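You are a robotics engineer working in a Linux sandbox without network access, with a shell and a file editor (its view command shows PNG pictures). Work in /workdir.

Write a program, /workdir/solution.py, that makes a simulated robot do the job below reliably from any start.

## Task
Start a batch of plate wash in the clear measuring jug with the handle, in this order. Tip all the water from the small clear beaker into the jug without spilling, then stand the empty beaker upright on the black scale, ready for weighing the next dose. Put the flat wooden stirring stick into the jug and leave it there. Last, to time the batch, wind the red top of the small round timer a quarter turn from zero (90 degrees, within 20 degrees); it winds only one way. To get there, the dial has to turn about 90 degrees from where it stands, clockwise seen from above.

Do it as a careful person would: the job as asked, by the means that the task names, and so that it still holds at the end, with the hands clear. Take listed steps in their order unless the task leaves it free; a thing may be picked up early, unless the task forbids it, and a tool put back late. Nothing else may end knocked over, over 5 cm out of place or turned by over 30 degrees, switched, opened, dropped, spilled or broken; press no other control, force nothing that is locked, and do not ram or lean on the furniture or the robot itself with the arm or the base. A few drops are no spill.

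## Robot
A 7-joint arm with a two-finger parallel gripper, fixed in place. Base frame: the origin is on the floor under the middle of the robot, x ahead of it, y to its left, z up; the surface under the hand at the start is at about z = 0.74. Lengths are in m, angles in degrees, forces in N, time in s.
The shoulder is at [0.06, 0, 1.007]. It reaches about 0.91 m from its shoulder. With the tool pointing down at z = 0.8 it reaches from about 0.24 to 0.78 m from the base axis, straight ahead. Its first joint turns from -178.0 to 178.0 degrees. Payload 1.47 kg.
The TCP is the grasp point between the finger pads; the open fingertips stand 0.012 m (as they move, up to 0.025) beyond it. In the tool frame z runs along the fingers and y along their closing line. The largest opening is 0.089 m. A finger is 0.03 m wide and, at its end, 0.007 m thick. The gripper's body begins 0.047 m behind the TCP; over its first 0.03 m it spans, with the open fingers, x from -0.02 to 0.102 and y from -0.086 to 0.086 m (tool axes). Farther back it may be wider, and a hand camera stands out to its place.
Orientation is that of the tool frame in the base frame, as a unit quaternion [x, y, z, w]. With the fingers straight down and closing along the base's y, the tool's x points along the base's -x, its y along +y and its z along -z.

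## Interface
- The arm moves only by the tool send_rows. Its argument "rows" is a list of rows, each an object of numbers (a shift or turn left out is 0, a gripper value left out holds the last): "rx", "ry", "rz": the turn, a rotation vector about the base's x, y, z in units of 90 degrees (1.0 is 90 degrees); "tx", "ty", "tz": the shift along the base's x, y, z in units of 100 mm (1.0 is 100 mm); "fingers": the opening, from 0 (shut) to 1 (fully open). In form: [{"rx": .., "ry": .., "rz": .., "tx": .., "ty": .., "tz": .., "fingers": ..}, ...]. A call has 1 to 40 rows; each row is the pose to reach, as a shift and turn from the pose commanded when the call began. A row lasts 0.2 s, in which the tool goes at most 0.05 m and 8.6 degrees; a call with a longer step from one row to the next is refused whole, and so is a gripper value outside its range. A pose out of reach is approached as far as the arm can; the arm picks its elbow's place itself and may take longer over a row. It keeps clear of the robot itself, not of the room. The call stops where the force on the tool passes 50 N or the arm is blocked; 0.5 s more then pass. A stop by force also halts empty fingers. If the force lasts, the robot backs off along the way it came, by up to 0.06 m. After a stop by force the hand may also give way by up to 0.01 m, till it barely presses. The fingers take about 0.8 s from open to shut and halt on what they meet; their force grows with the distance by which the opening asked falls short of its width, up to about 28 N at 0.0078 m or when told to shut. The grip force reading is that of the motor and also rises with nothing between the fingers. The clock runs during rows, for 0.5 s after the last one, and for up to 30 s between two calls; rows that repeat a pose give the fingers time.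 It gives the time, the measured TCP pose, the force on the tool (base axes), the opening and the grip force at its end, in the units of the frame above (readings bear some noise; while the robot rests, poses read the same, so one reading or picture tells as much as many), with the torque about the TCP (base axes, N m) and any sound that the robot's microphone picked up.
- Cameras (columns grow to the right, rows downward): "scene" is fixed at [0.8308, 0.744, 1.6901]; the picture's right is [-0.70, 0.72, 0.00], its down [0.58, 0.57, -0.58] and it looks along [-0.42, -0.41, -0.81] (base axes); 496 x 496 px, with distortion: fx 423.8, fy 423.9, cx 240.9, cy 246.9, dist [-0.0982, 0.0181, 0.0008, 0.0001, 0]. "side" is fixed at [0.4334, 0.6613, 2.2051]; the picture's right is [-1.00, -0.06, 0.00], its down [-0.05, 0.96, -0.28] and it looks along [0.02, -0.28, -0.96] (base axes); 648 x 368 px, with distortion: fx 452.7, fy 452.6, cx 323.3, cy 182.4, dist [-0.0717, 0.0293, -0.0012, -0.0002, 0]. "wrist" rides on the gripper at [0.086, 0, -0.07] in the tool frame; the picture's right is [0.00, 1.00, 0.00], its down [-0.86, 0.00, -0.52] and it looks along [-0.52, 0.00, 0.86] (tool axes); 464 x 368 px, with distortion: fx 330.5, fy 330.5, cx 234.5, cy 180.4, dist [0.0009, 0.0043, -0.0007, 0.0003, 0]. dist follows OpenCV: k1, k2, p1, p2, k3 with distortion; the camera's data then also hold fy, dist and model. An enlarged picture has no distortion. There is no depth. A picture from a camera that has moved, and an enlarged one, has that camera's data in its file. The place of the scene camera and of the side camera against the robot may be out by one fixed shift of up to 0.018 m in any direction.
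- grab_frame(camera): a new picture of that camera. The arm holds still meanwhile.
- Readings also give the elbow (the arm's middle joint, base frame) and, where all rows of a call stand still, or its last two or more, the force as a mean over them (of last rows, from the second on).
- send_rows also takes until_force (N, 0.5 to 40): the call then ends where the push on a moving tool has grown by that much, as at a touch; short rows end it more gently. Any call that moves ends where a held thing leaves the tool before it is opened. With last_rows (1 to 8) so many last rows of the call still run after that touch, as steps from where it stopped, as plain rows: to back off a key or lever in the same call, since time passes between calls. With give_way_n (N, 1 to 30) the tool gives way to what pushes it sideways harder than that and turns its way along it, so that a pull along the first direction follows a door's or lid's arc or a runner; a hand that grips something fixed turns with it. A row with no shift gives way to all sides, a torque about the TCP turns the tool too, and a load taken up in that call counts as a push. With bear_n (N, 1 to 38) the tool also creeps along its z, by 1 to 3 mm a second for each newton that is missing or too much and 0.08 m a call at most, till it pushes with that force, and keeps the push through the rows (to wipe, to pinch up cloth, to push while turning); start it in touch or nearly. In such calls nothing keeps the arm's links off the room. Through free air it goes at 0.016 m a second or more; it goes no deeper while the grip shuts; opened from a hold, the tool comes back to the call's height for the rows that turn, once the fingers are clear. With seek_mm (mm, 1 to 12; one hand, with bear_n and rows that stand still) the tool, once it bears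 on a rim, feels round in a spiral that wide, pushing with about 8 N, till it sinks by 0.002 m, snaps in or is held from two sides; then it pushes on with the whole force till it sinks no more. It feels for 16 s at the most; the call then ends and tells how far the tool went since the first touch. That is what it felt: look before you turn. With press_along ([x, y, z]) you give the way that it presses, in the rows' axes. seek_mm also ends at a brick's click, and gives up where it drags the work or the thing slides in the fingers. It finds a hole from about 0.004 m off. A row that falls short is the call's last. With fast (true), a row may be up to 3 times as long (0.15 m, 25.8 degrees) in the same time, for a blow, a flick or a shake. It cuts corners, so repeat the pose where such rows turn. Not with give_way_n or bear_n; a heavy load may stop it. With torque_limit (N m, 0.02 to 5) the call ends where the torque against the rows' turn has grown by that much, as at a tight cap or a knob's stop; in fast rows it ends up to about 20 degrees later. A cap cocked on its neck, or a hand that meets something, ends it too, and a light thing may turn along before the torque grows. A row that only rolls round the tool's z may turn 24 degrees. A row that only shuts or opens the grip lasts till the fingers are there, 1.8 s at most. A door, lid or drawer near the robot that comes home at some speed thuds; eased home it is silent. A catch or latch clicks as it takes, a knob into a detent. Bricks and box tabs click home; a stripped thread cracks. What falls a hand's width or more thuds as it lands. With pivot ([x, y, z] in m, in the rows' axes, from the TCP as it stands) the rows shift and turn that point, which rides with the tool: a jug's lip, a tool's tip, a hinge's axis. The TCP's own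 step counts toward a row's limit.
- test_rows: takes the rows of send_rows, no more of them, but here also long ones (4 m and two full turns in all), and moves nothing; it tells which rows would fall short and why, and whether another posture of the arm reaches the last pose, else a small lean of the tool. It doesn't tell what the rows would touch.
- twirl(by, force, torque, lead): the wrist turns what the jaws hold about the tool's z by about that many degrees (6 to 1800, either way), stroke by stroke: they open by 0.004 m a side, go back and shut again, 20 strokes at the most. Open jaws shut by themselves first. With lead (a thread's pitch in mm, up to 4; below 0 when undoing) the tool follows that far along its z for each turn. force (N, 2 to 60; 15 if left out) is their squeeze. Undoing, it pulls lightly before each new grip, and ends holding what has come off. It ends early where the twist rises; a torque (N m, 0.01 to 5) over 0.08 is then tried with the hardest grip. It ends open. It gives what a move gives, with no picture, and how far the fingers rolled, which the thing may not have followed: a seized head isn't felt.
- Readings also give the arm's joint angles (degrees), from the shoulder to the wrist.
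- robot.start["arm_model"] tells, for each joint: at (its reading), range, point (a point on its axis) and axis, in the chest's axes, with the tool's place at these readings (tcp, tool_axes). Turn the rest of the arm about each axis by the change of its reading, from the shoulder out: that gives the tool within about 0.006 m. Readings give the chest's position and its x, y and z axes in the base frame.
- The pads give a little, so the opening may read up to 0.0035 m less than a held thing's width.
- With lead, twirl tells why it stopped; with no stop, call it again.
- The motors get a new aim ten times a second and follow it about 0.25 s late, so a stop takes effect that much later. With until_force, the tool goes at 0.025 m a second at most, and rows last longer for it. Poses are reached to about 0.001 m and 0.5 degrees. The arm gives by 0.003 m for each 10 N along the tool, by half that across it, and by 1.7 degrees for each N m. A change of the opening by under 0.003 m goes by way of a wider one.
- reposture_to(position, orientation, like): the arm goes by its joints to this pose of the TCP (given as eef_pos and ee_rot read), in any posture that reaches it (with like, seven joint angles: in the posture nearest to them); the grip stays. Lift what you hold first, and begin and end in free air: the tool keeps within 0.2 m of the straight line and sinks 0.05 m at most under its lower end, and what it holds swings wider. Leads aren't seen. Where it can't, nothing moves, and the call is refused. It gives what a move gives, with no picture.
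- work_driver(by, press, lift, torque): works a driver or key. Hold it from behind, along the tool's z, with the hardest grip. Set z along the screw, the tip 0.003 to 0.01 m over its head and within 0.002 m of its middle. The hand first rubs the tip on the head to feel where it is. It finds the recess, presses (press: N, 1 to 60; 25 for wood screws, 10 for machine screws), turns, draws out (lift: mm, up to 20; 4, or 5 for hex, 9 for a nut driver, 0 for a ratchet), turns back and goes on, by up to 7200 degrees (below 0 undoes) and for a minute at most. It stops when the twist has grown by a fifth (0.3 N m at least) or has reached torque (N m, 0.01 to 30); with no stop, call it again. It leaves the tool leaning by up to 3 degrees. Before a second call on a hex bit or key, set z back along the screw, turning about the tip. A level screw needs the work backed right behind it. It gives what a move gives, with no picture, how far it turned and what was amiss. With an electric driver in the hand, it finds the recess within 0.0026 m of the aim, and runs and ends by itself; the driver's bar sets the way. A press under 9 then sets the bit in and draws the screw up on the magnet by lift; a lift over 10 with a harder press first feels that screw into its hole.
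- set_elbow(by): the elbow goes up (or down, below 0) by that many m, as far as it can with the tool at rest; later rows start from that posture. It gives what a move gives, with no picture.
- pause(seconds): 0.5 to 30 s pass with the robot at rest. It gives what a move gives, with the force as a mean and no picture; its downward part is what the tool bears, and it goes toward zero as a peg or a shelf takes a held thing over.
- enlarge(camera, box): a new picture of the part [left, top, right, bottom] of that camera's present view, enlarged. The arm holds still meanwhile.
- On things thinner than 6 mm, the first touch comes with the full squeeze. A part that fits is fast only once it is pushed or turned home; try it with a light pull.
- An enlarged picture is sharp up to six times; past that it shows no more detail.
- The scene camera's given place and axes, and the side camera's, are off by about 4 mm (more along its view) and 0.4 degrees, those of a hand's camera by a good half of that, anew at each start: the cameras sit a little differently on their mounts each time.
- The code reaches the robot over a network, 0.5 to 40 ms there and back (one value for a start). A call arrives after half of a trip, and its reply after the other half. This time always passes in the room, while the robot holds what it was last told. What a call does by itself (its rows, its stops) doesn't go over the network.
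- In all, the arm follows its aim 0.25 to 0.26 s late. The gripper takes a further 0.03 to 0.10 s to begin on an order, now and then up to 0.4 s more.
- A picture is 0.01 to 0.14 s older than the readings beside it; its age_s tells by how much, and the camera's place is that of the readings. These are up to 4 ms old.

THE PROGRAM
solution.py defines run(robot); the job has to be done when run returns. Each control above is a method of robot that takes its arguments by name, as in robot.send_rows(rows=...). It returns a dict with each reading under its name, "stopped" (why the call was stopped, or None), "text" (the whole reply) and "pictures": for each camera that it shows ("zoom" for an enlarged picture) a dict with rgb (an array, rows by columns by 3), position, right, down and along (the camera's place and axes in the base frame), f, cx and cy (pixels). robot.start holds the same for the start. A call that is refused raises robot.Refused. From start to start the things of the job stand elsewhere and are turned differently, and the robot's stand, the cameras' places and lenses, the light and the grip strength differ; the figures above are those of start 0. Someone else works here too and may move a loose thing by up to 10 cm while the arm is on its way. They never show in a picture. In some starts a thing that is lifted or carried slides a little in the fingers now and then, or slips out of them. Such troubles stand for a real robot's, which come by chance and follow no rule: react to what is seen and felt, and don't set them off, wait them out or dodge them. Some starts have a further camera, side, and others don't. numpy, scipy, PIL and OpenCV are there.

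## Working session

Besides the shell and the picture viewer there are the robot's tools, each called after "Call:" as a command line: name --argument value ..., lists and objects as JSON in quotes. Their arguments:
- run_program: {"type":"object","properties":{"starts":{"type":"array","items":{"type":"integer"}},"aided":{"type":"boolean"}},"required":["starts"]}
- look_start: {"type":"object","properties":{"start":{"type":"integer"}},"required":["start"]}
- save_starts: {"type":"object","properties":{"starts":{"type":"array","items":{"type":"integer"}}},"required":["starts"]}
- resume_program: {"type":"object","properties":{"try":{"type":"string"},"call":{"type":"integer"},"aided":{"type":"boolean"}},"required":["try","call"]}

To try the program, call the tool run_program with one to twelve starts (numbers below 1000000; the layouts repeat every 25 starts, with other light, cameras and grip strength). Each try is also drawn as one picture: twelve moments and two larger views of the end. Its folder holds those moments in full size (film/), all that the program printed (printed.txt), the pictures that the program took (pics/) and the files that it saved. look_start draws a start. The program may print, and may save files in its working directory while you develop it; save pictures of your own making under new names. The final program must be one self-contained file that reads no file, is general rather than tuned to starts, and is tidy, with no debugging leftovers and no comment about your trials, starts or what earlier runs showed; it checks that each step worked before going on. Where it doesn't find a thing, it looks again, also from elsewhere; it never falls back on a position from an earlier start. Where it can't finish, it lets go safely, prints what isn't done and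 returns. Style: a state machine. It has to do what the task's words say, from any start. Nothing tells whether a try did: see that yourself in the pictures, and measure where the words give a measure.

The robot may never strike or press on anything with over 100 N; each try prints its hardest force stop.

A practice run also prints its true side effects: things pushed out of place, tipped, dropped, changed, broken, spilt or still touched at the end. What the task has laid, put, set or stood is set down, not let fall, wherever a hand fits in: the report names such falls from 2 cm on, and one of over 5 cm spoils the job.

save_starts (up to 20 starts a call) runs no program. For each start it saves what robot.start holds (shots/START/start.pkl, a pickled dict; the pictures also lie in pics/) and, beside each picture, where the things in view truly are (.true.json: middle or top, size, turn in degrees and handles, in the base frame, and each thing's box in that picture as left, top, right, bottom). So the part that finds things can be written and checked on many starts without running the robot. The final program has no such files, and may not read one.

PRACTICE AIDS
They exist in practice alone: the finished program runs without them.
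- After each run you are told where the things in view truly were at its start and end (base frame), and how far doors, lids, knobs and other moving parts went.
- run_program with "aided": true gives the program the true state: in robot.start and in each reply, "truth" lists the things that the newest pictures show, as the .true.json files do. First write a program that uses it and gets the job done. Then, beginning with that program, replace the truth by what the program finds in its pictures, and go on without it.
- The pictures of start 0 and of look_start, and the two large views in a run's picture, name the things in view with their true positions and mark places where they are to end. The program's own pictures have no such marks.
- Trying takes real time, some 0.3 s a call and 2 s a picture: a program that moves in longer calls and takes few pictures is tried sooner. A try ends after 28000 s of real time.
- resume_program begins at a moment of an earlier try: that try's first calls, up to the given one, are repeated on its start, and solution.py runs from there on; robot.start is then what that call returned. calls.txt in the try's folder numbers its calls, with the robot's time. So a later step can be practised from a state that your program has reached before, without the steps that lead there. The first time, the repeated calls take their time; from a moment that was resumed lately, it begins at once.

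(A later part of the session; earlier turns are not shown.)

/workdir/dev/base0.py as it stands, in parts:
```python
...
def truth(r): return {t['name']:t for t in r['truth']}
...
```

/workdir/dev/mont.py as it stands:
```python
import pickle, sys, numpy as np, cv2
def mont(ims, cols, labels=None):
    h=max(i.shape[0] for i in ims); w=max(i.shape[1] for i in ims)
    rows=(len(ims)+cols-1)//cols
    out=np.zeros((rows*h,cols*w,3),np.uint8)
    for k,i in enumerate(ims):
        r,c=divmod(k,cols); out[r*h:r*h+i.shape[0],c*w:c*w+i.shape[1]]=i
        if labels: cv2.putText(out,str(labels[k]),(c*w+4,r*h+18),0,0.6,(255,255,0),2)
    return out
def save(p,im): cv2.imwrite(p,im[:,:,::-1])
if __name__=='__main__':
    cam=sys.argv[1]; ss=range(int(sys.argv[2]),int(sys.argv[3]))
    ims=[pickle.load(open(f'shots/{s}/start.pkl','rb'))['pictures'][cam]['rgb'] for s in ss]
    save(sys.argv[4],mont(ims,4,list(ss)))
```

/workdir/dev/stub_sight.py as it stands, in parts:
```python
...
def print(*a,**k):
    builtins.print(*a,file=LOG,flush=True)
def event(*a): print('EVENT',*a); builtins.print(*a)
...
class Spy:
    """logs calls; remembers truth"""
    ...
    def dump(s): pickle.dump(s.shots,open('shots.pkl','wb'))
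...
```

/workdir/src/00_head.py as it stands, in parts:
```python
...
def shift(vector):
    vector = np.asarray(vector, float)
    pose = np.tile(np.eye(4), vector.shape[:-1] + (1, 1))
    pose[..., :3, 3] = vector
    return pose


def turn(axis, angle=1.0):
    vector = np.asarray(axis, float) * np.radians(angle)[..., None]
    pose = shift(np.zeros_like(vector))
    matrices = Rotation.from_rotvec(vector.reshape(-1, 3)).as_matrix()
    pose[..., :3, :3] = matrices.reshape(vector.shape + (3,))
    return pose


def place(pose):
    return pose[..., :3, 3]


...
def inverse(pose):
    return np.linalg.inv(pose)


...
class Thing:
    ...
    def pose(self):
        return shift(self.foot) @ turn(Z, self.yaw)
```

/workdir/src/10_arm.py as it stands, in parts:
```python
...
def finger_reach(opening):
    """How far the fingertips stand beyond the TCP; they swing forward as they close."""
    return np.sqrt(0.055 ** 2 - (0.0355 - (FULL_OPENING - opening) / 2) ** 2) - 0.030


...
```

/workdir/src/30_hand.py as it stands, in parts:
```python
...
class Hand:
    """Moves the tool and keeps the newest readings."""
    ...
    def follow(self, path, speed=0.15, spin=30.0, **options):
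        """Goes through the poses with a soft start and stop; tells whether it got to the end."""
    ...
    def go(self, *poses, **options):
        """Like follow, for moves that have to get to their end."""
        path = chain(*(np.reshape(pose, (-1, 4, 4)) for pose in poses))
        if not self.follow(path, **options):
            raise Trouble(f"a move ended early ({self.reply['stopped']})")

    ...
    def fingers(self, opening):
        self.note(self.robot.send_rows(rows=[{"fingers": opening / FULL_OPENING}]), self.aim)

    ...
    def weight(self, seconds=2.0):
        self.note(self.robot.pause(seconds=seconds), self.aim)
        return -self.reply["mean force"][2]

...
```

```bash
cd /workdir && for s in 0 1; do echo == $s; grep -A200 'STATE take_beaker' runs/008_start$s/log.txt | grep -E 'in hand|STATE|touch|weights|EVENT|lean|held' | tr '\n' ';' | sed 's/  */ /g' | cut -c1-2500; echo; done; grep -h heard runs/008*/log.txt | sed 's/.*\({.*\)/\1/' | cut -c1-400; sed -n 15,24p runs/008_start3/calls.txt | cut -c1-600
```

```text
== 0
STATE take_beaker; in hand [-11. 1. 21.] 0; held beaker off [-0. 0. 0.] tilt 0; in hand [-10. 1. 21.] 0; in hand [-11. 2. 21.] 0;STATE pour; held beaker off [-0.0005 -0.0005 0.0002] tilt 0; in hand [-11. 1. 21.] 0; in hand [-10. 1. 21.] 0; held beaker off [-0.0001 0.0002 -0.0005] tilt 0; in hand [-11. 1. 21.] 40; in hand [-10. 1. 21.] 76; in hand [-11. 1. 22.] 112; in hand [-11. 1. 22.] 112;weights 2.0 0.95; in hand [-11. 1. 21.] 0; held beaker off [ 0.0001 0.0004 -0. ] tilt 0;STATE stand; in hand [-10. 1. 21.] 0; held beaker off [ 0.0003 0. -0.0005] tilt 0; in hand [-10. 1. 21.] 0; in hand [-11. 2. 21.] 0;touch True [-0.00056769 -0.00077982 0.00058333];STATE take_stick;touch True [-0.00037876 0.00022459 -0.00206362]; in hand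 [89. -0. 23.] 0; held stick off [0. 0. 0.003 1. ] tilt 0 0.0; in hand [89. -0. 24.] 0; held stick off [6.0e-04 2.0e-04 2.4e-03 1.0e+00] tilt 0 0.0;STATE put_stick;lean 222.79832174230748 270.0; in hand [89. -0. 23.] 48; held stick off [-3.0e-04 1.0e-04 2.5e-03 1.0e+00] tilt 48 25.0; in hand [89. 0. 23.] 90; held stick off [1.0e-04 6.0e-04 2.8e-03 1.0e+00] tilt 90 60.0; in hand [89. 0. 23.] 90; held stick off [5.0e-04 7.0e-04 2.8e-03 1.0e+00] tilt 90 60.0; in hand [89. 0. 24.] 90; held stick off [-1.0e-04 4.0e-04 2.3e-03 1.0e+00] tilt 90 60.0; in hand [89. -1. 23.] 90;touch True [ 0.00046748 -0.0001855 0.01337319];STATE wind;EVENT dial 10.8;EVENT dial 20.7;

== 1
STATE take_beaker; in hand [-16. 1. 18.] 0; held beaker off [-0.001 0. 0. ] tilt 0; in hand [-15. 1. 18.] 0; in hand [-15. 1. 18.] 0;STATE pour; held beaker off [ 0.0005 -0.0003 -0.0001] tilt 0; in hand [-15. 1. 19.] 0; in hand [-15. -0. 18.] 0; held beaker off [-0. 0.0009 -0.0004] tilt 0; in hand [-15. 1. 18.] 40; in hand [-15. 1. 18.] 76; in hand [-15. 1. 18.] 112; in hand [-15. 1. 19.] 112;weights 2.24 1.03; in hand [-14. 1. 18.] 0; held beaker off [-0.0007 -0.0001 0.0001] tilt 0;STATE stand; in hand [-14. 0. 18.] 0; held beaker off [0.001 0.0002 0.0002] tilt 0; in hand [-15. 1. 18.] 0; in hand [-15. -0. 18.] 0;touch True [ 0.00031514 0.00036949 -0.00011773];STATE take_stick;touch True [ 2.00419347e-04 9.48455232e-05 -1.96362433e-03]; in hand [-89. -0. 23.] 0; held stick off [0. 0. 0.003 1. ] tilt 0 0.0; in hand [-89. 1. 24.] 0; held stick off [ 5.0e-04 -7.0e-04 2.4e-03 1.0e+00] tilt 0 0.0;STATE put_stick;lean 33.01368831443004 0.0; in hand [-89. -0. 24.] 30; held stick off [-1.0e-04 -1.0e-04 2.8e-03 1.0e+00] tilt 30 30.0; in hand [-89. -0. 23.] 60; held stick off [-6.0e-04 1.0e-04 2.4e-03 1.0e+00] tilt 60 60.0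; in hand [-89. 0. 23.] 60; held stick off [ 6.0e-04 -6.0e-04 3.1e-03 1.0e+00] tilt 60 60.0; in hand [-89. -0. 24.] 60; held stick off [6.0e-04 1.0e-04 2.7e-03 1.0e+00] tilt 60 60.0; in hand [-89. -0. 24.] 60;touch True [-0.00080051 -0.00016919 -0.00139274];STATE wind;EVENT dial 18.6;EVENT dial 34.7;

{'heard': 'thud', 'stopped in row 11': 'the held thing left the tool; the commanded pose is now the measured one'}
15 27.1 s send_rows
16 27.1 s grab_frame
17 28.7 s send_rows
18 28.7 s grab_frame
19 31.1 s send_rows
20 31.1 s grab_frame
21 31.1 s grab_frame
22 32.7 s pause
```

```bash
cd /workdir && cat > dev/exp1.py <<'EOF'
def run(robot):
    robot=Spy(robot); hand=Hand(robot); robot.grab_frame(camera='scene')
    try:
        T=hand.aim; ax=T[:3,1]; c=place(T)
        up=shift(.1*Z)@shift(c)@turn(ax,-90.*np.sign(np.cross(ax,T[:3,0])[2]*1.0)*-1*-1)@shift(-c)@T
        if up[2,0]<0: up=shift(.1*Z)@shift(c)@turn(ax,180.)@shift(-c)@shift(-.1*Z)@up
        up=shift([.15,.12,0])@up
        hand.go(up,speed=.24,spin=42)
        for k in range(14):
            hand.go(shift([0,.12*(k%2==0),0])@up,speed=.12)
            robot.grab_frame(camera='scene')
    except Trouble as e: event('TROUBLE',robot.n,e)
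    robot.dump()
EOF
cat src/00_head.py src/10_arm.py src/20_plan.py src/30_hand.py dev/stub_sight.py dev/exp1.py > solution.py
```

```text
(no output)
```

Call:
resume_program --try "008_start2" --call 102 --aided true

```text
start 2: the program ran to its end; ended at 186 s after 30 calls; force stops 0; side effects: none; picture: runs/009_start2/film.png
truly, at the start (base frame, m): lab beaker middle [0.525, 0.022, 0.787], turned -14.0 degrees; measuring jug middle [0.803, 0.302, 0.812], turned -43.0 degrees; bench scale pan top [0.721, 0.0, 0.758], turned -90.0 degrees; stirring stick middle [0.419, 0.196, 0.742], turned 76.0 degrees; dial middle [0.439, -0.28, 0.788], turned to 0.0 degrees (shut 0.0, open 355.0)
truly, at the end (base frame, m): lab beaker middle [0.726, 0.005, 0.805], turned -110.0 degrees; measuring jug middle [0.803, 0.302, 0.812], turned -43.0 degrees; bench scale pan top [0.721, 0.0, 0.758], turned -90.0 degrees; stirring stick middle [0.595, 0.418, 0.871], turned -102.0 degrees; dial middle [0.439, -0.28, 0.788], turned to 0.0 degrees (shut 0.0, open 355.0)
truly, parts that move: dial turns from 0 (shut) to 355 (open) degrees: 0 at the start, 0 to 0 on the way, 0 at the end; bench scale tare button slides from 0 (shut) to 2 (open) mm: -0 at the start, -0 to -0 on the way, -0 at the end; plate cleaner flip lid turns from 0 (shut) to 140 (open) degrees: 125 at the start, 125 to 125 on the way, 125 at the end
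MOVED 29 stirring stick [0.597, 0.547, 0.958] [0.595, 0.419, 0.875] 39.0 -103.0 92
MOVED 30 stirring stick [0.595, 0.419, 0.875] [0.595, 0.418, 0.871] -103.0 -102.0 92
```

```bash
cd /workdir && cat runs/009_start2/log.txt | cut -c1-150
```

```text
   2 send_ 155.7 [0.592, 0.4037, 1.0512] [0.1, 0.3, -0.4] [0.02, 0.01, 0.0] 0.022 [22, 19, 1, 111, 115, 63, -136]   
        in hand [-93.  -0.  23.] 90
   3 send_ 157.8 [0.5925, 0.5235, 1.0505] [-0.1, 1.9, -0.5] [-0.01, 0.04, 0.02] 0.022 [33, 30, 3, 95, 122, 51, -137]   
        in hand [-92.  -1.  23.] 90
   5 send_ 160.0 [0.592, 0.4034, 1.0501] [0.3, 0.6, 0.2] [-0.01, -0.02, 0.04] 0.022 [24, 19, -1, 111, 116, 63, -136]   
        in hand [-93.  -0.  23.] 90
   7 send_ 162.2 [0.5923, 0.524, 1.0495] [-0.1, 0.1, -0.4] [-0.04, -0.01, 0.0] 0.022 [32, 30, 4, 95, 122, 50, -137]   
        in hand [-92.  -0.  23.] 90
   9 send_ 164.3 [0.5912, 0.403, 1.0502] [0.3, 0.1, 0.5] [0.03, 0.0, 0.01] 0.022 [23, 19, 0, 111, 115, 63, -136]   
        in hand [-93.  -0.  23.] 90
   11 send_ 166.5 [0.5921, 0.5234, 1.0509] [-0.2, 0.1, -0.1] [-0.01, 0.03, -0.01] 0.022 [31, 30, 5, 95, 122, 50, -137]   
        in hand [-93.  -0.  24.] 90
   13 send_ 168.7 [0.5913, 0.4031, 1.0508] [0.6, -0.3, 0.2] [-0.05, 0.0, 0.01] 0.022 [22, 19, 1, 111, 115, 62, -136]   
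        in hand [-93.  -1.  24.] 90
   15 send_ 170.9 [0.5923, 0.5243, 1.0511] [0.2, -0.2, -1.0] [0.02, 0.0, 0.0] 0.022 [33, 30, 3, 95, 122, 50, -137]   
        in hand [-93.  -1.  23.] 90
   17 send_ 173.1 [0.5915, 0.4026, 1.0514] [0.0, -0.1, 0.5] [0.01, 0.01, 0.02] 0.022 [23, 19, -1, 111, 115, 63, -136]   
        in hand [-92.   0.  23.] 90
   19 send_ 175.3 [0.5913, 0.5231, 1.0504] [0.3, 0.2, 0.0] [-0.03, -0.02, -0.02] 0.022 [32, 29, 4, 95, 122, 50, -137]   
        in hand [-92.   0.  23.] 90
   21 send_ 177.4 [0.5918, 0.4028, 1.051] [0.4, 0.6, 0.3] [0.03, -0.01, 0.0] 0.022 [22, 19, 0, 111, 116, 62, -136]   
        in hand [-93.  -0.  23.] 90
   23 send_ 179.8 [0.5913, 0.5229, 1.0507] [0.7, 0.1, -0.3] [0.01, 0.01, -0.03] 0.022 [31, 29, 5, 95, 122, 50, -137]   
        in hand [-93.   0.  23.] 90
   25 send_ 181.9 [0.5927, 0.403, 1.0511] [-0.5, 0.0, 0.0] [-0.02, 0.0, 0.02] 0.022 [22, 19, 1, 111, 115, 62, -136]   
        in hand [-93.  -0.  24.] 90
   27 send_ 184.1 [0.592, 0.5246, 1.0511] [-0.5, -1.2, -0.4] [0.02, 0.02, -0.01] 0.022 [32, 30, 4, 95, 122, 50, -137]   
        in hand [-93.  -0.  23.] 90
   29 send_ 186.3 [0.591, 0.4027, 1.0507] [0.1, 0.2, 0.3] [0.01, 0.02, 0.01] 0.0206 [23, 19, 0, 111, 116, 63, -136]   {'heard': 'thud'}
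EVENT MOVED 29 stirring stick [0.597, 0.547, 0.958] [0.595, 0.419, 0.875] 39.0 -103.0 92
EVENT MOVED 30 stirring stick [0.595, 0.419, 0.875] [0.595, 0.418, 0.871] -103.0 -102.0 92
```

```bash
cd /workdir && cat > dev/exp1.py <<'EOF'
def run(robot):
    robot=Spy(robot); hand=Hand(robot); robot.grab_frame(camera='scene')
    try:
        up=hand.aim
        for k in range(60):
            hand.go(shift([0,.2*(k%2==0),0])@up,speed=.15)
    except Trouble as e: event('TROUBLE',robot.n,e)
    robot.dump()
EOF
cat src/00_head.py src/10_arm.py src/20_plan.py src/30_hand.py dev/stub_sight.py dev/exp1.py > solution.py
```

```text
(no output)
```

Call:
resume_program --try "008_start2" --call 21 --aided true

```text
start 2: the program ran to its end; ended at 177 s after 61 calls; force stops 0; side effects: beaker is still touched; picture: runs/010_start2/film.png
truly, at the start (base frame, m): lab beaker middle [0.525, 0.022, 0.787], turned -14.0 degrees; measuring jug middle [0.803, 0.302, 0.812], turned -43.0 degrees; bench scale pan top [0.721, 0.0, 0.758], turned -90.0 degrees; stirring stick middle [0.419, 0.196, 0.742], turned 76.0 degrees; dial middle [0.439, -0.28, 0.788], turned to 0.0 degrees (shut 0.0, open 355.0)
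truly, at the end (base frame, m): lab beaker middle [0.527, 0.017, 0.923], turned -12.0 degrees; measuring jug middle [0.803, 0.302, 0.812], turned -43.0 degrees; bench scale pan top [0.721, 0.0, 0.758], turned -90.0 degrees; stirring stick middle [0.419, 0.196, 0.742], turned 76.0 degrees; dial middle [0.439, -0.28, 0.788], turned to 0.0 degrees (shut 0.0, open 355.0); bench scale tare button middle [0.617, -0.055, 0.759], slid to -0.0 (shut 0.0, open 0.002); bench scale middle [0.703, 0.0, 0.749], turned -90.0 degrees; timer middle [0.439, -0.28, 0.757], turned 131.0 degrees
truly, parts that move: dial turns from 0 (shut) to 355 (open) degrees: 0 at the start, 0 to 0 on the way, 0 at the end; bench scale tare button slides from 0 (shut) to 2 (open) mm: -0 at the start, -0 to -0 on the way, -0 at the end; plate cleaner flip lid turns from 0 (shut) to 140 (open) degrees: 125 at the start, 125 to 125 on the way, 125 at the end
MOVED 48 lab beaker [0.526, 0.019, 0.934] [0.527, 0.219, 0.929] -12.0 -12.0 10
MOVED 49 lab beaker [0.527, 0.219, 0.929] [0.527, 0.018, 0.929] -12.0 -12.0 10
MOVED 50 lab beaker [0.527, 0.018, 0.929] [0.528, 0.218, 0.928] -12.0 -12.0 10
MOVED 51 lab beaker [0.528, 0.218, 0.928] [0.528, 0.018, 0.929] -12.0 -12.0 10
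MOVED 52 lab beaker [0.528, 0.018, 0.929] [0.527, 0.22, 0.93] -12.0 -12.0 10
MOVED 53 lab beaker [0.527, 0.22, 0.93] [0.526, 0.018, 0.928] -12.0 -12.0 10
MOVED 54 lab beaker [0.526, 0.018, 0.928] [0.529, 0.219, 0.93] -12.0 -12.0 10
MOVED 55 lab beaker [0.529, 0.219, 0.93] [0.527, 0.018, 0.929] -12.0 -12.0 10
MOVED 56 lab beaker [0.527, 0.018, 0.929] [0.527, 0.219, 0.93] -12.0 -12.0 10
MOVED 57 lab beaker [0.527, 0.219, 0.93] [0.528, 0.018, 0.928] -12.0 -12.0 10
MOVED 58 lab beaker [0.528, 0.018, 0.928] [0.528, 0.217, 0.924] -12.0 -12.0 10
MOVED 59 lab beaker [0.528, 0.217, 0.924] [0.528, 0.016, 0.923] -12.0 -12.0 10
MOVED 60 lab beaker [0.528, 0.016, 0.923] [0.528, 0.216, 0.923] -12.0 -12.0 10
MOVED 61 lab beaker [0.528, 0.216, 0.923] [0.527, 0.017, 0.923] -12.0 -12.0 10
```

```bash
cd /workdir; awk '/send_/{t=$3} /in hand/{printf "%s %s; ", t, substr($0,17)}' runs/010_start2/log.txt | sed 's/  */ /g'
```

```text
39.3 [-15. -1. 20.] 1; 41.7 [-15. -1. 19.] 1; 44.0 [-17. -1. 20.] 2; 46.3 [-22. -2. 23.] 5; 48.6 [-23. -2. 23.] 5; 51.0 [-23. -2. 23.] 5; 53.3 [-22. -1. 23.] 5; 55.6 [-22. -2. 23.] 5; 58.0 [-27. -1. 26.] 6; 60.3 [-28. -2. 25.] 6; 62.8 [-28. -1. 25.] 6; 65.1 [-27. -1. 25.] 6; 67.4 [-32. -1. 27.] 8; 69.8 [-31. -1. 27.] 8; 72.1 [-36. -1. 30.] 9; 74.4 [-36. -1. 29.] 9; 76.9 [-36. -2. 29.] 9; 79.2 [-36. -1. 28.] 9; 81.5 [-36. -1. 29.] 9; 83.9 [-37. -1. 29.] 9; 86.2 [-36. -2. 29.] 9; 88.5 [-36. -1. 29.] 9; 90.8 [-36. -1. 29.] 9; 93.2 [-36. -1. 29.] 9; 95.5 [-36. -1. 29.] 9; 97.8 [-40. -1. 30.] 10; 100.2 [-40. -2. 31.] 10; 102.5 [-41. -2. 31.] 10; 104.8 [-41. -1. 30.] 10; 107.2 [-41. -1. 31.] 10; 109.5 [-41. -1. 31.] 10; 111.8 [-41. -1. 31.] 10; 114.1 [-41. -2. 30.] 10; 116.5 [-40. -1. 30.] 10; 118.8 [-41. -1. 30.] 10; 121.1 [-41. -1. 31.] 10; 123.5 [-40. -1. 31.] 10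; 125.8 [-40. -2. 30.] 10; 128.1 [-41. -1. 31.] 10; 130.4 [-41. -2. 30.] 10; 132.8 [-42. -1. 31.] 10; 135.1 [-43. -2. 31.] 10; 137.4 [-42. -2. 31.] 10; 139.7 [-43. -1. 31.] 10; 142.2 [-46. -2. 32.] 11; 144.5 [-45. -1. 32.] 11; 146.9 [-50. -1. 34.] 10; 149.2 [-50. -1. 34.] 10; 151.7 [-51. -1. 34.] 10; 154.0 [-50. -1. 33.] 10; 156.3 [-50. -1. 34.] 10; 158.6 [-51. -1. 34.] 10; 160.9 [-50. -1. 33.] 10; 163.3 [-51. -1. 34.] 10; 165.6 [-50. -1. 34.] 10; 167.9 [-51. -1. 34.] 10; 170.3 [-56. -1. 35.] 10; 172.6 [-56. -2. 35.] 10; 174.9 [-56. -1. 35.] 10; 177.2 [-56. -1. 36.] 10; 
```

```bash
cd /workdir && printf 'def run(robot):\n    robot.pause(seconds=2)\n' > solution.py
```

```text
(no output)
```

Call:
resume_program --try "007_start17" --call 68 --aided true

```text
start 17: the program ran to its end; ended at 111 s after 1 calls; force stops 0; side effects: none; picture: runs/011_start17/film.png
truly, at the start (base frame, m): lab beaker middle [0.58, 0.3, 0.787], turned 59.0 degrees; measuring jug middle [0.496, 0.696, 0.812], turned 172.0 degrees; bench scale pan top [0.746, 0.463, 0.758], turned -45.0 degrees; stirring stick middle [0.236, 0.393, 0.742], turned 116.0 degrees; dial middle [0.827, 0.287, 0.788], turned to 0.0 degrees (shut 0.0, open 355.0)
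truly, at the end (base frame, m): lab beaker middle [0.748, 0.462, 0.805], turned 138.0 degrees; measuring jug middle [0.496, 0.696, 0.812], turned 172.0 degrees; bench scale pan top [0.746, 0.463, 0.758], turned -45.0 degrees; stirring stick middle [0.546, 0.689, 0.849], turned 15.0 degrees; dial middle [0.827, 0.287, 0.788], turned to 0.0 degrees (shut 0.0, open 355.0)
truly, parts that move: dial turns from 0 (shut) to 355 (open) degrees: 0 at the start, 0 to 0 on the way, 0 at the end; bench scale tare button slides from 0 (shut) to 2 (open) mm: -0 at the start, -0 to -0 on the way, -0 at the end; plate cleaner flip lid turns from 0 (shut) to 140 (open) degrees: 125 at the start, 125 to 125 on the way, 125 at the end
```

```bash
cd /workdir && grep -B3 -A3 'held stick off' runs/008_start1/log.txt | head -12 | cut -c1-170; cat > dev/exp1.py <<'EOF'
def run(robot):
    robot=Spy(robot); hand=Hand(robot); robot.grab_frame(camera='scene')
    try:
        T=hand.aim; corner=shift([.015,0,finger_reach(.022)])
        for a in (10,20,28,35):
            hand.go(T@corner@turn(Y,-np.linspace(a-8,a,3))@inverse(corner),spin=20); hand.weight(.5)
            print(robot.truth['stirring stick'])
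        robot.grab_frame(camera='wrist')
        hand.go(shift(.06*Z)@hand.aim); robot.grab_frame(camera='wrist'); print(robot.truth['stirring stick'], hand.pose)
    except Trouble as e: event('TROUBLE',robot.n,e)
    robot.dump()
EOF
cat src/00_head.py src/10_arm.py src/20_plan.py src/30_hand.py dev/stub_sight.py dev/exp1.py > solution.py
```

```text
   62 send_ 99.7 [0.5727, 0.2784, 0.7667] [-0.2, 0.2, -0.2] [0.01, -0.01, 0.01] 0.05 [28, 36, 1, 101, -1, 43, 2]   
   63 send_ 100.8 [0.5725, 0.2783, 0.7665] [-0.13, 0.17, 0.13] [-0.03, 0.02, -0.01] 0.0221 [28, 36, 1, 101, -1, 43, 2]   
        in hand [-89.  -0.  23.] 0
   held stick off [0.    0.    0.003 1.   ] tilt 0 0.0
   65 send_ 103.8 [0.5718, 0.2789, 0.9506] [-0.4, 0.3, 0.0] [0.01, -0.03, -0.02] 0.0221 [27, 23, 2, 90, -1, 68, 2]   
        in hand [-89.   1.  24.] 0
   held stick off [ 5.0e-04 -7.0e-04  2.4e-03  1.0e+00] tilt 0 0.0
STATE put_stick
lean 33.01368831443004 0.0
   67 send_ 106.4 [0.6729, 0.3657, 1.052] [-0.4, 0.8, -0.3] [-0.01, 0.01, 0.03] 0.0221 [29, 26, 3, 81, -2, 44, 2]   
        in hand [-89.  -0.  24.] 30
   held stick off [-1.0e-04 -1.0e-04  2.8e-03  1.0e+00] tilt 30 30.0
```

Call:
resume_program --try "008_start1" --call 63 --aided true

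```text
start 1: the program ran to its end; ended at 105 s after 4 calls; force stops 0; side effects: stirrer is still touched; picture: runs/012_start1/film.png
truly, at the start (base frame, m): lab beaker middle [0.505, 0.009, 0.787], turned 110.0 degrees; measuring jug middle [0.723, 0.421, 0.812], turned -8.0 degrees; bench scale pan top [0.768, 0.02, 0.758], turned -90.0 degrees; stirring stick middle [0.493, 0.238, 0.742], turned 27.0 degrees; dial middle [0.744, -0.14, 0.788], turned to 0.0 degrees (shut 0.0, open 355.0)
truly, at the end (base frame, m): lab beaker middle [0.771, 0.019, 0.805], turned 145.0 degrees; measuring jug middle [0.723, 0.421, 0.812], turned -8.0 degrees; bench scale pan top [0.768, 0.02, 0.758], turned -90.0 degrees; stirring stick middle [0.499, 0.241, 0.779], turned 27.0 degrees; dial middle [0.744, -0.14, 0.788], turned to 0.0 degrees (shut 0.0, open 355.0); bench scale middle [0.75, 0.02, 0.749], turned -90.0 degrees; bench scale tare button middle [0.664, -0.035, 0.759], slid to -0.0 (shut 0.0, open 0.002)
truly, parts that move: dial turns from 0 (shut) to 355 (open) degrees: 0 at the start, 0 to 0 on the way, 0 at the end; bench scale tare button slides from 0 (shut) to 2 (open) mm: -0 at the start, -0 to -0 on the way, -0 at the end
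TROUBLE 4 a move ended early (None)
```

```bash
cd /workdir && cut -c1-200 runs/012_start1/log.txt
```

```text
   2 send_ 102.7 [0.5771, 0.2808, 0.7717] [-1.0, -0.9, 5.1] [0.07, -0.13, 0.03] 0.0221 [28, 43, 1, 86, 0, 60, 2]   
        in hand [-89.   0.  24.] 9
   3 pause 103.8 [0.5772, 0.2809, 0.7717] [-0.4, -0.24, 5.7] [0.09, -0.16, 0.02] 0.0221 [28, 43, 1, 86, 0, 60, 2]   
        in hand [-90.   0.  24.] 9
{'name': 'stirring stick', 'centre': [0.495, 0.239, 0.763], 'size': [0.25, 0.022, 0.005], 'yaw': 27.0, 'tilt': 9, 'foot_top_z': [0.74, 0.786]}
   4 send_ 105.3 [0.5819, 0.2833, 0.7747] [-2.3, -0.9, 8.0] [0.02, -0.14, -0.06] 0.0221 [28, 54, 1, 65, 0, 80, 2]   
        in hand [-89.   0.  27.] 17
EVENT TROUBLE 4 a move ended early (None)
```

```bash
cd /workdir && cat > dev/exp1.py <<'EOF'
def run(robot):
    robot=Spy(robot); hand=Hand(robot); robot.grab_frame(camera='scene')
    try:
        hand.go(shift(-.0008*Z)@hand.aim)
        hand.fingers(.0195); print(hand.reply['gripper_force'])
        T=hand.aim; corner=shift([.015,0,finger_reach(.022)])
        for a in (10,20,28,35):
            hand.follow(shift([-.001*a,-.0005*a,0])@T@corner@turn(Y,-np.linspace(a-4,a,3))@inverse(corner) if 0 else T@corner@turn(Y,-np.linspace(a-4,a,3))@inverse(corner),spin=20); hand.weight(.5)
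            print(robot.truth['stirring stick'],hand.reply['gripper_force'],np.degrees(np.arcsin(hand.pose[2,0])))
        hand.fingers(0)
        robot.grab_frame(camera='wrist')
        hand.go(shift(.06*Z)@hand.aim); robot.grab_frame(camera='wrist'); print(robot.truth['stirring stick'], hand.pose)
    except Trouble as e: event('TROUBLE',robot.n,e)
    robot.dump()
EOF
cat src/00_head.py src/10_arm.py src/20_plan.py src/30_hand.py dev/stub_sight.py dev/exp1.py > solution.py; grep -n 'in hand\|send_' runs/008_start0/log.txt | sed -n '38,52p' | cut -c1-150
```

```text
65:        in hand [89. -0. 24.] 0
69:   65 send_ 108.1 [0.4251, 0.442, 1.0312] [-0.7, -0.5, -0.2] [-0.05, -0.02, -0.02] 0.0218 [33, 31, 0, 74, 44, 97, 8]   
70:        in hand [89. -0. 23.] 48
72:   67 send_ 111.0 [0.3554, 0.5902, 1.1095] [0.0, 0.2, -0.3] [-0.03, 0.02, -0.04] 0.0218 [34, 34, 11, 82, 85, 87, 35]   
73:        in hand [89.  0. 23.] 90
75:   70 send_ 114.0 [0.3596, 0.5941, 0.995] [0.7, 0.2, 0.2] [-0.02, 0.0, 0.03] 0.0218 [35, 44, 9, 83, 84, 87, 24]   
76:        in hand [89.  0. 23.] 90
78:   73 send_ 117.0 [0.3664, 0.6013, 0.9453] [0.5, 0.2, 0.2] [-0.01, -0.05, 0.02] 0.0218 [35, 51, 10, 78, 83, 86, 21]  stopped in row 4: the force on
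79:        in hand [89.  0. 24.] 90
81:   75 send_ 118.3 [0.3665, 0.6006, 0.9437] [0.3, -0.4, 0.5] [0.04, 0.01, -0.02] 0.0218 [35, 51, 10, 79, 83, 86, 21]  stopped in row 4: the force on
82:        in hand [89. -1. 23.] 90
84:   76 send_ 119.7 [0.3658, 0.6001, 0.9435] [0.48, 0.03, 0.0] [-0.03, 0.0, 0.01] 0.0753 [35, 51, 10, 79, 83, 86, 20]   
85:   77 send_ 121.8 [0.3998, 0.5635, 0.9547] [0.3, -0.5, 0.5] [-0.02, 0.01, 0.03] 0.0753 [31, 51, 8, 78, 81, 91, 22]   
86:   78 send_ 123.5 [0.3911, 0.5498, 1.0611] [0.0, -0.1, 0.1] [0.0, -0.03, 0.0] 0.0753 [29, 38, 10, 83, 82, 92, 30]   
87:   79 send_ 124.4 [0.3911, 0.5499, 1.0611] [0.19, -0.09, 0.22] [0.03, -0.01, -0.04] 0.0885 [29, 38, 10, 83, 82, 92, 30]   
```

Call:
resume_program --try "008_start1" --call 62 --aided true

```text
start 1: the program ran to its end; ended at 114 s after 14 calls; force stops 0; side effects: stirrer is still touched; picture: runs/013_start1/film.png
truly, at the start (base frame, m): lab beaker middle [0.505, 0.009, 0.787], turned 110.0 degrees; measuring jug middle [0.723, 0.421, 0.812], turned -8.0 degrees; bench scale pan top [0.768, 0.02, 0.758], turned -90.0 degrees; stirring stick middle [0.493, 0.238, 0.742], turned 27.0 degrees; dial middle [0.744, -0.14, 0.788], turned to 0.0 degrees (shut 0.0, open 355.0)
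truly, at the end (base frame, m): lab beaker middle [0.771, 0.019, 0.805], turned 145.0 degrees; measuring jug middle [0.723, 0.421, 0.812], turned -8.0 degrees; bench scale pan top [0.768, 0.02, 0.758], turned -90.0 degrees; stirring stick middle [0.494, 0.239, 0.812], turned 27.0 degrees; dial middle [0.744, -0.14, 0.788], turned to 0.0 degrees (shut 0.0, open 355.0); bench scale middle [0.75, 0.02, 0.749], turned -90.0 degrees; bench scale tare button middle [0.664, -0.035, 0.759], slid to -0.0 (shut 0.0, open 0.002)
truly, parts that move: dial turns from 0 (shut) to 355 (open) degrees: 0 at the start, 0 to 0 on the way, 0 at the end; bench scale tare button slides from 0 (shut) to 2 (open) mm: -0 at the start, -0 to -0 on the way, -0 at the end
TROUBLE 14 a move ended early (None)
```

```bash
cd /workdir && cut -c1-200 runs/013_start1/log.txt
```

```text
   2 send_ 101.2 [0.5721, 0.278, 0.7652] [-0.2, 0.0, -0.1] [0.0, 0.01, 0.03] 0.0501 [28, 37, 1, 101, 0, 42, 2]   
   3 send_ 102.3 [0.5721, 0.2783, 0.7654] [-0.04, 0.3, -0.06] [0.03, -0.01, 0.02] 0.0219 [28, 37, 0, 101, 0, 42, 2]   
8.0
   4 send_ 103.9 [0.5762, 0.2803, 0.7676] [-1.1, -0.5, 1.4] [0.03, -0.03, -0.01] 0.0219 [28, 44, 1, 85, 0, 61, 2]   
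   5 pause 104.9 [0.5762, 0.2803, 0.7676] [0.06, -0.43, 0.98] [0.03, -0.06, -0.01] 0.0219 [28, 44, 1, 85, 0, 61, 2]   
        in hand [-90.   0.  30.] 5
{'name': 'stirring stick', 'centre': [0.493, 0.238, 0.754], 'size': [0.25, 0.022, 0.005], 'yaw': 27.0, 'tilt': 5, 'foot_top_z': [0.74, 0.768]} 8.1 -10.045727520832337
   6 send_ 106.4 [0.5803, 0.2823, 0.7694] [0.1, 0.2, -0.3] [0.02, -0.05, 0.02] 0.0219 [28, 55, 1, 65, 0, 80, 2]   
   7 pause 107.5 [0.5804, 0.2824, 0.7694] [-0.38, -0.38, 0.84] [-0.01, -0.02, -0.01] 0.0219 [28, 55, 1, 65, 0, 80, 2]   
{'name': 'stirring stick', 'centre': [0.495, 0.24, 0.766], 'size': [0.25, 0.022, 0.005], 'yaw': 27.0, 'tilt': 11, 'foot_top_z': [0.74, 0.792]} 7.9 -19.893546393342415
   8 send_ 109.1 [0.5842, 0.2845, 0.7696] [-1.2, 0.3, 0.5] [0.0, -0.02, 0.0] 0.0219 [28, 71, 1, 37, 0, 100, 2]   
   9 pause 110.1 [0.5842, 0.2845, 0.7696] [0.23, 0.34, 0.43] [0.03, -0.01, -0.02] 0.0219 [28, 71, 1, 37, 0, 100, 2]   
{'name': 'stirring stick', 'centre': [0.498, 0.241, 0.771], 'size': [0.25, 0.022, 0.005], 'yaw': 27.0, 'tilt': 13, 'foot_top_z': [0.74, 0.803]} 7.9 -27.741479183237484
   10 send_ 111.0 [0.5828, 0.2839, 0.7694] [0.8, -0.9, 0.6] [0.0, -0.01, -0.01] 0.0219 [28, 78, 0, 23, 0, 108, 2]   {'out of reach, approached as far as the arm can': 'row 2 (row 2: the arm is stretch
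   11 pause 112.0 [0.5827, 0.2838, 0.7695] [-0.14, -0.03, -0.04] [0.01, 0.02, 0.03] 0.0219 [28, 78, 0, 23, 0, 108, 2]   
{'name': 'stirring stick', 'centre': [0.496, 0.24, 0.773], 'size': [0.25, 0.022, 0.005], 'yaw': 27.0, 'tilt': 14, 'foot_top_z': [0.74, 0.805]} 8.0 -29.119724288507463
   12 send_ 113.0 [0.5828, 0.2838, 0.7694] [0.47, 0.26, -0.38] [0.01, -0.02, 0.02] 0.0219 [28, 78, 0, 23, 0, 108, 2]   
        in hand [-87.  -0.  44.] 14
   14 send_ 114.4 [0.5809, 0.2831, 0.8087] [-0.6, 0.6, -0.2] [0.0, -0.01, 0.01] 0.0219 [28, 74, 1, 24, 0, 111, 2]   {'out of reach, approached as far as the arm can': 'row 4 (row 4: the arm is stretch
        in hand [-87.   0.  45.] 14
EVENT TROUBLE 14 a move ended early (None)
```

```bash
cd /workdir && cat > dev/shots.py <<'EOF'
import pickle, sys, cv2, numpy as np
sys.path.insert(0,'/workdir/dev')
from mont import *
def load(run):
    S=pickle.load(open(f'/workdir/runs/{run}/shots.pkl','rb'))
    for s in S: s['pic']['rgb']=cv2.imdecode(s['pic']['rgb'],1)
    return S
if __name__=='__main__':
    out,cols,sc,pat=sys.argv[1],int(sys.argv[2]),float(sys.argv[3]),sys.argv[4]
    import re
    ims=[];lab=[]
    for run in sys.argv[5:]:
        for s in load(run):
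            if re.search(pat,s['cam']+' '+s['tag']): ims.append(cv2.resize(s['pic']['rgb'],None,fx=sc,fy=sc,interpolation=cv2.INTER_AREA)); lab.append('%s %d %s'%(run.split('start')[1],s['n'],s['tag'].replace('measure ','')))
    save(out,mont(ims,cols,lab)); print(len(ims))
EOF
python3 dev/shots.py dev/m.png 4 1 'timer' 008_start0 008_start1
```

```text
18
```

View /workdir/dev/m.png

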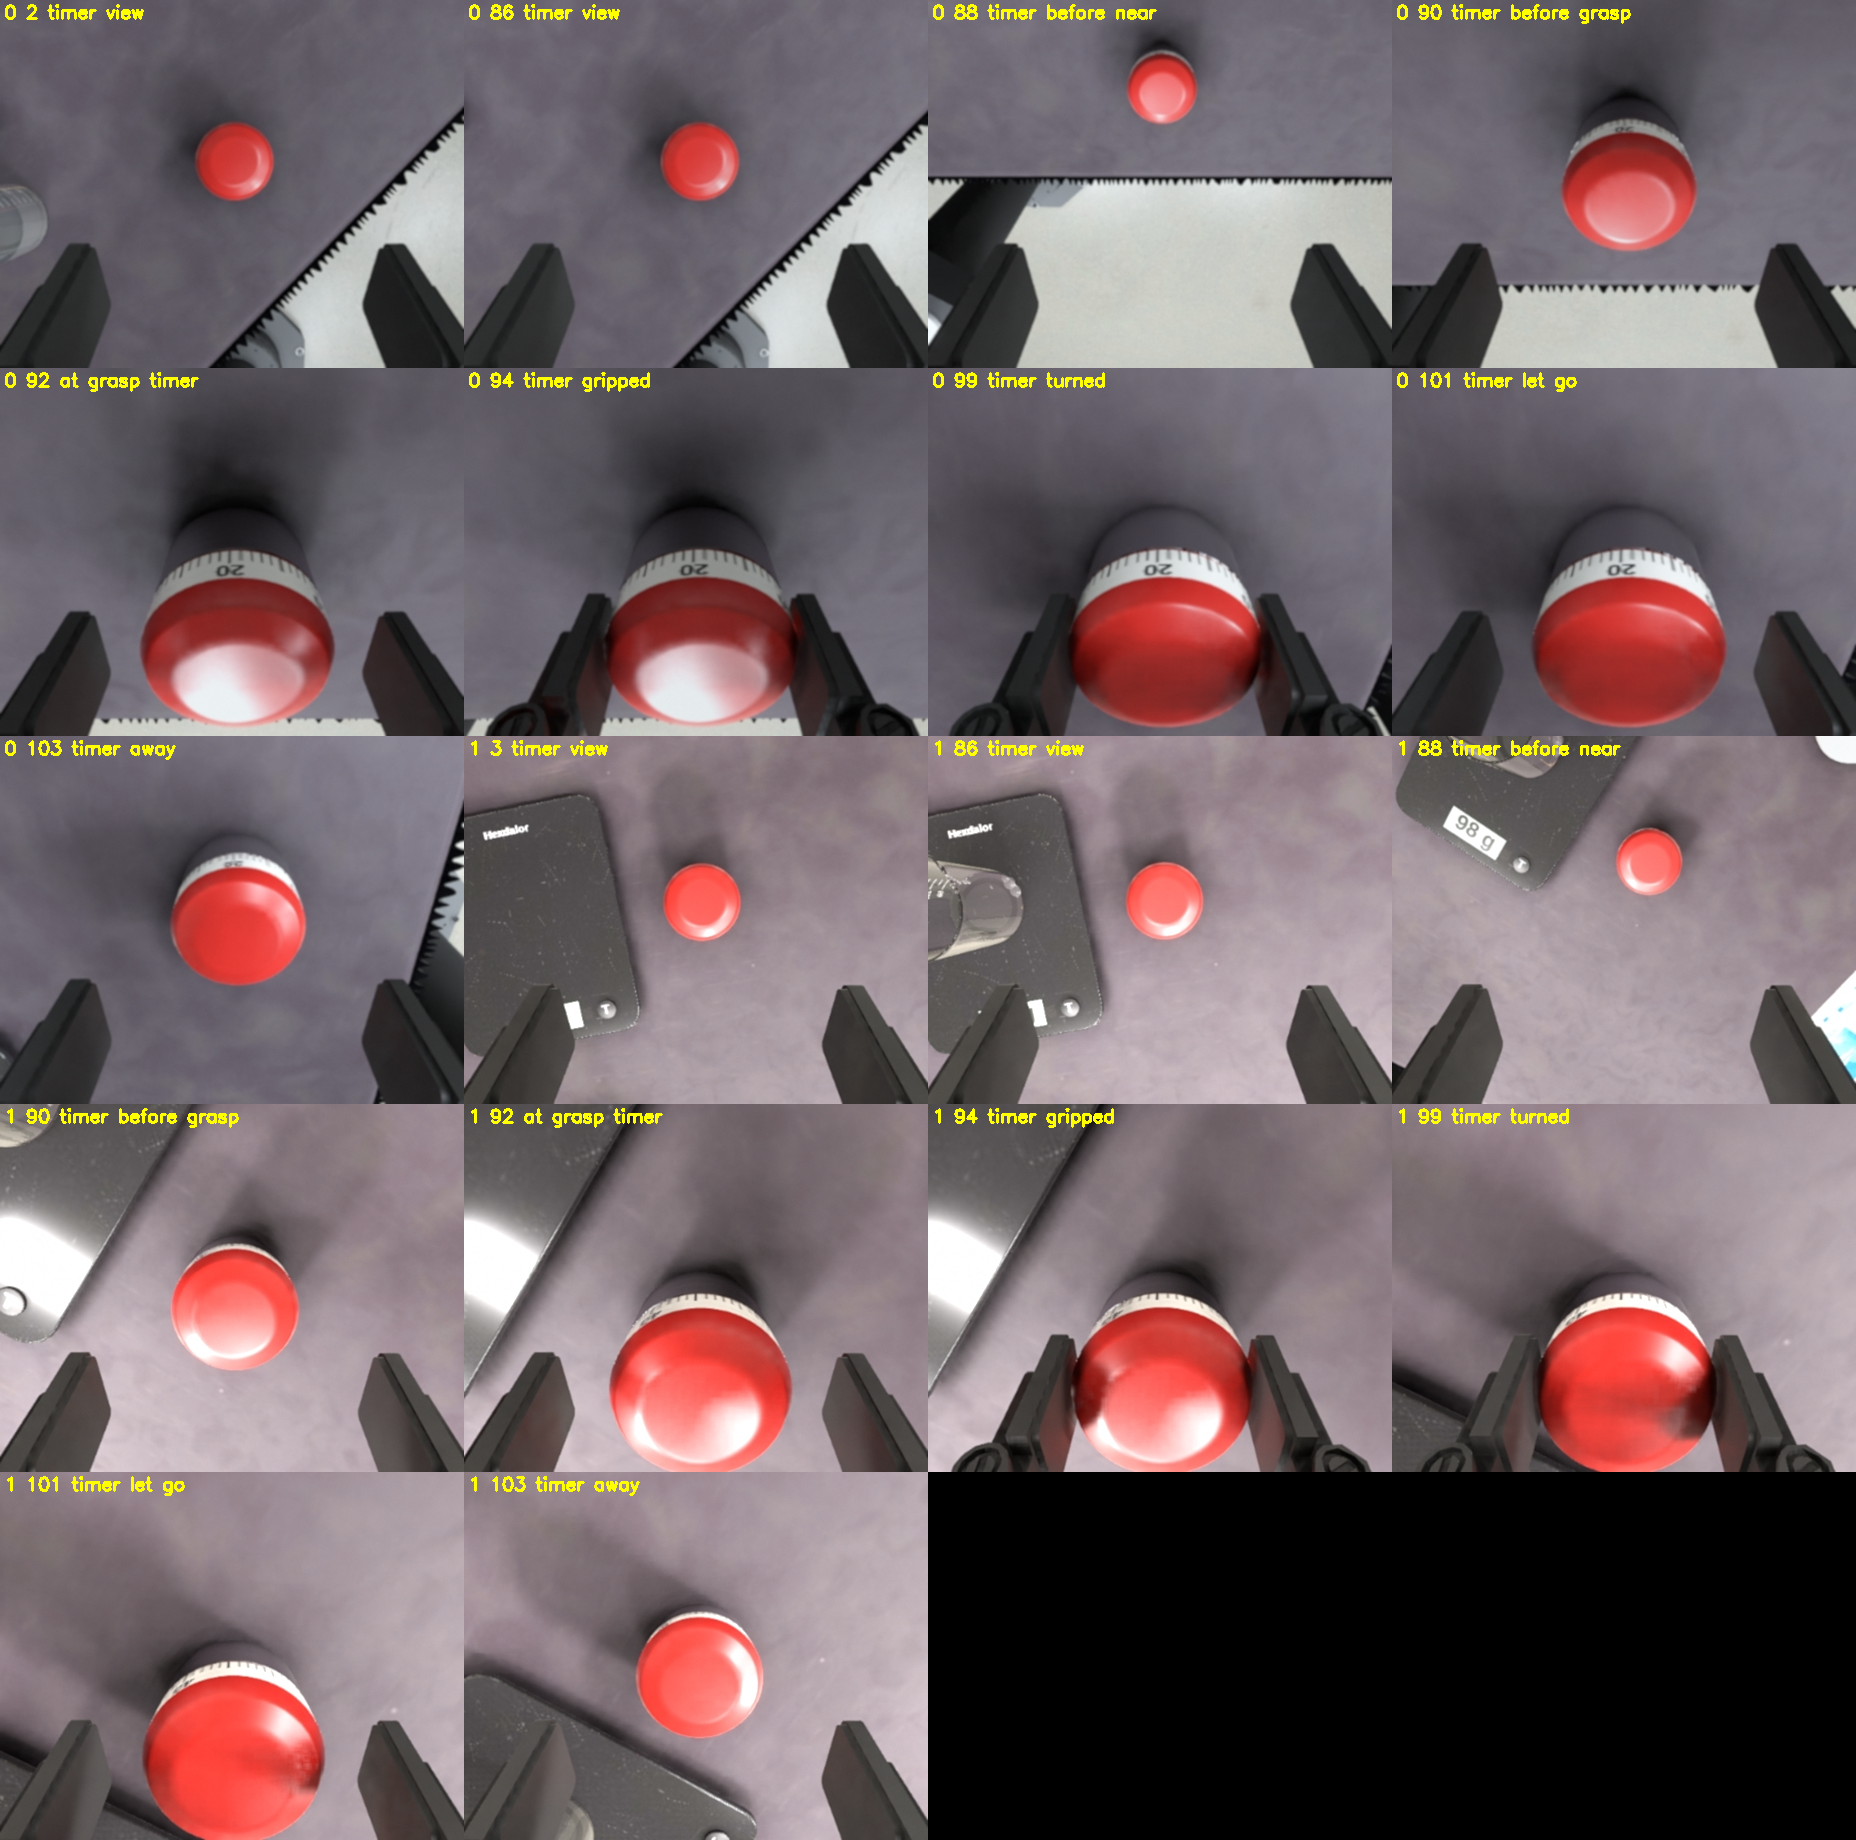

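```bash
cd /workdir && python3 dev/shots.py dev/m.png 5 .85 'wrist.*(beaker|jug|scale|tilted)' 008_start0 
```

```text
19
```

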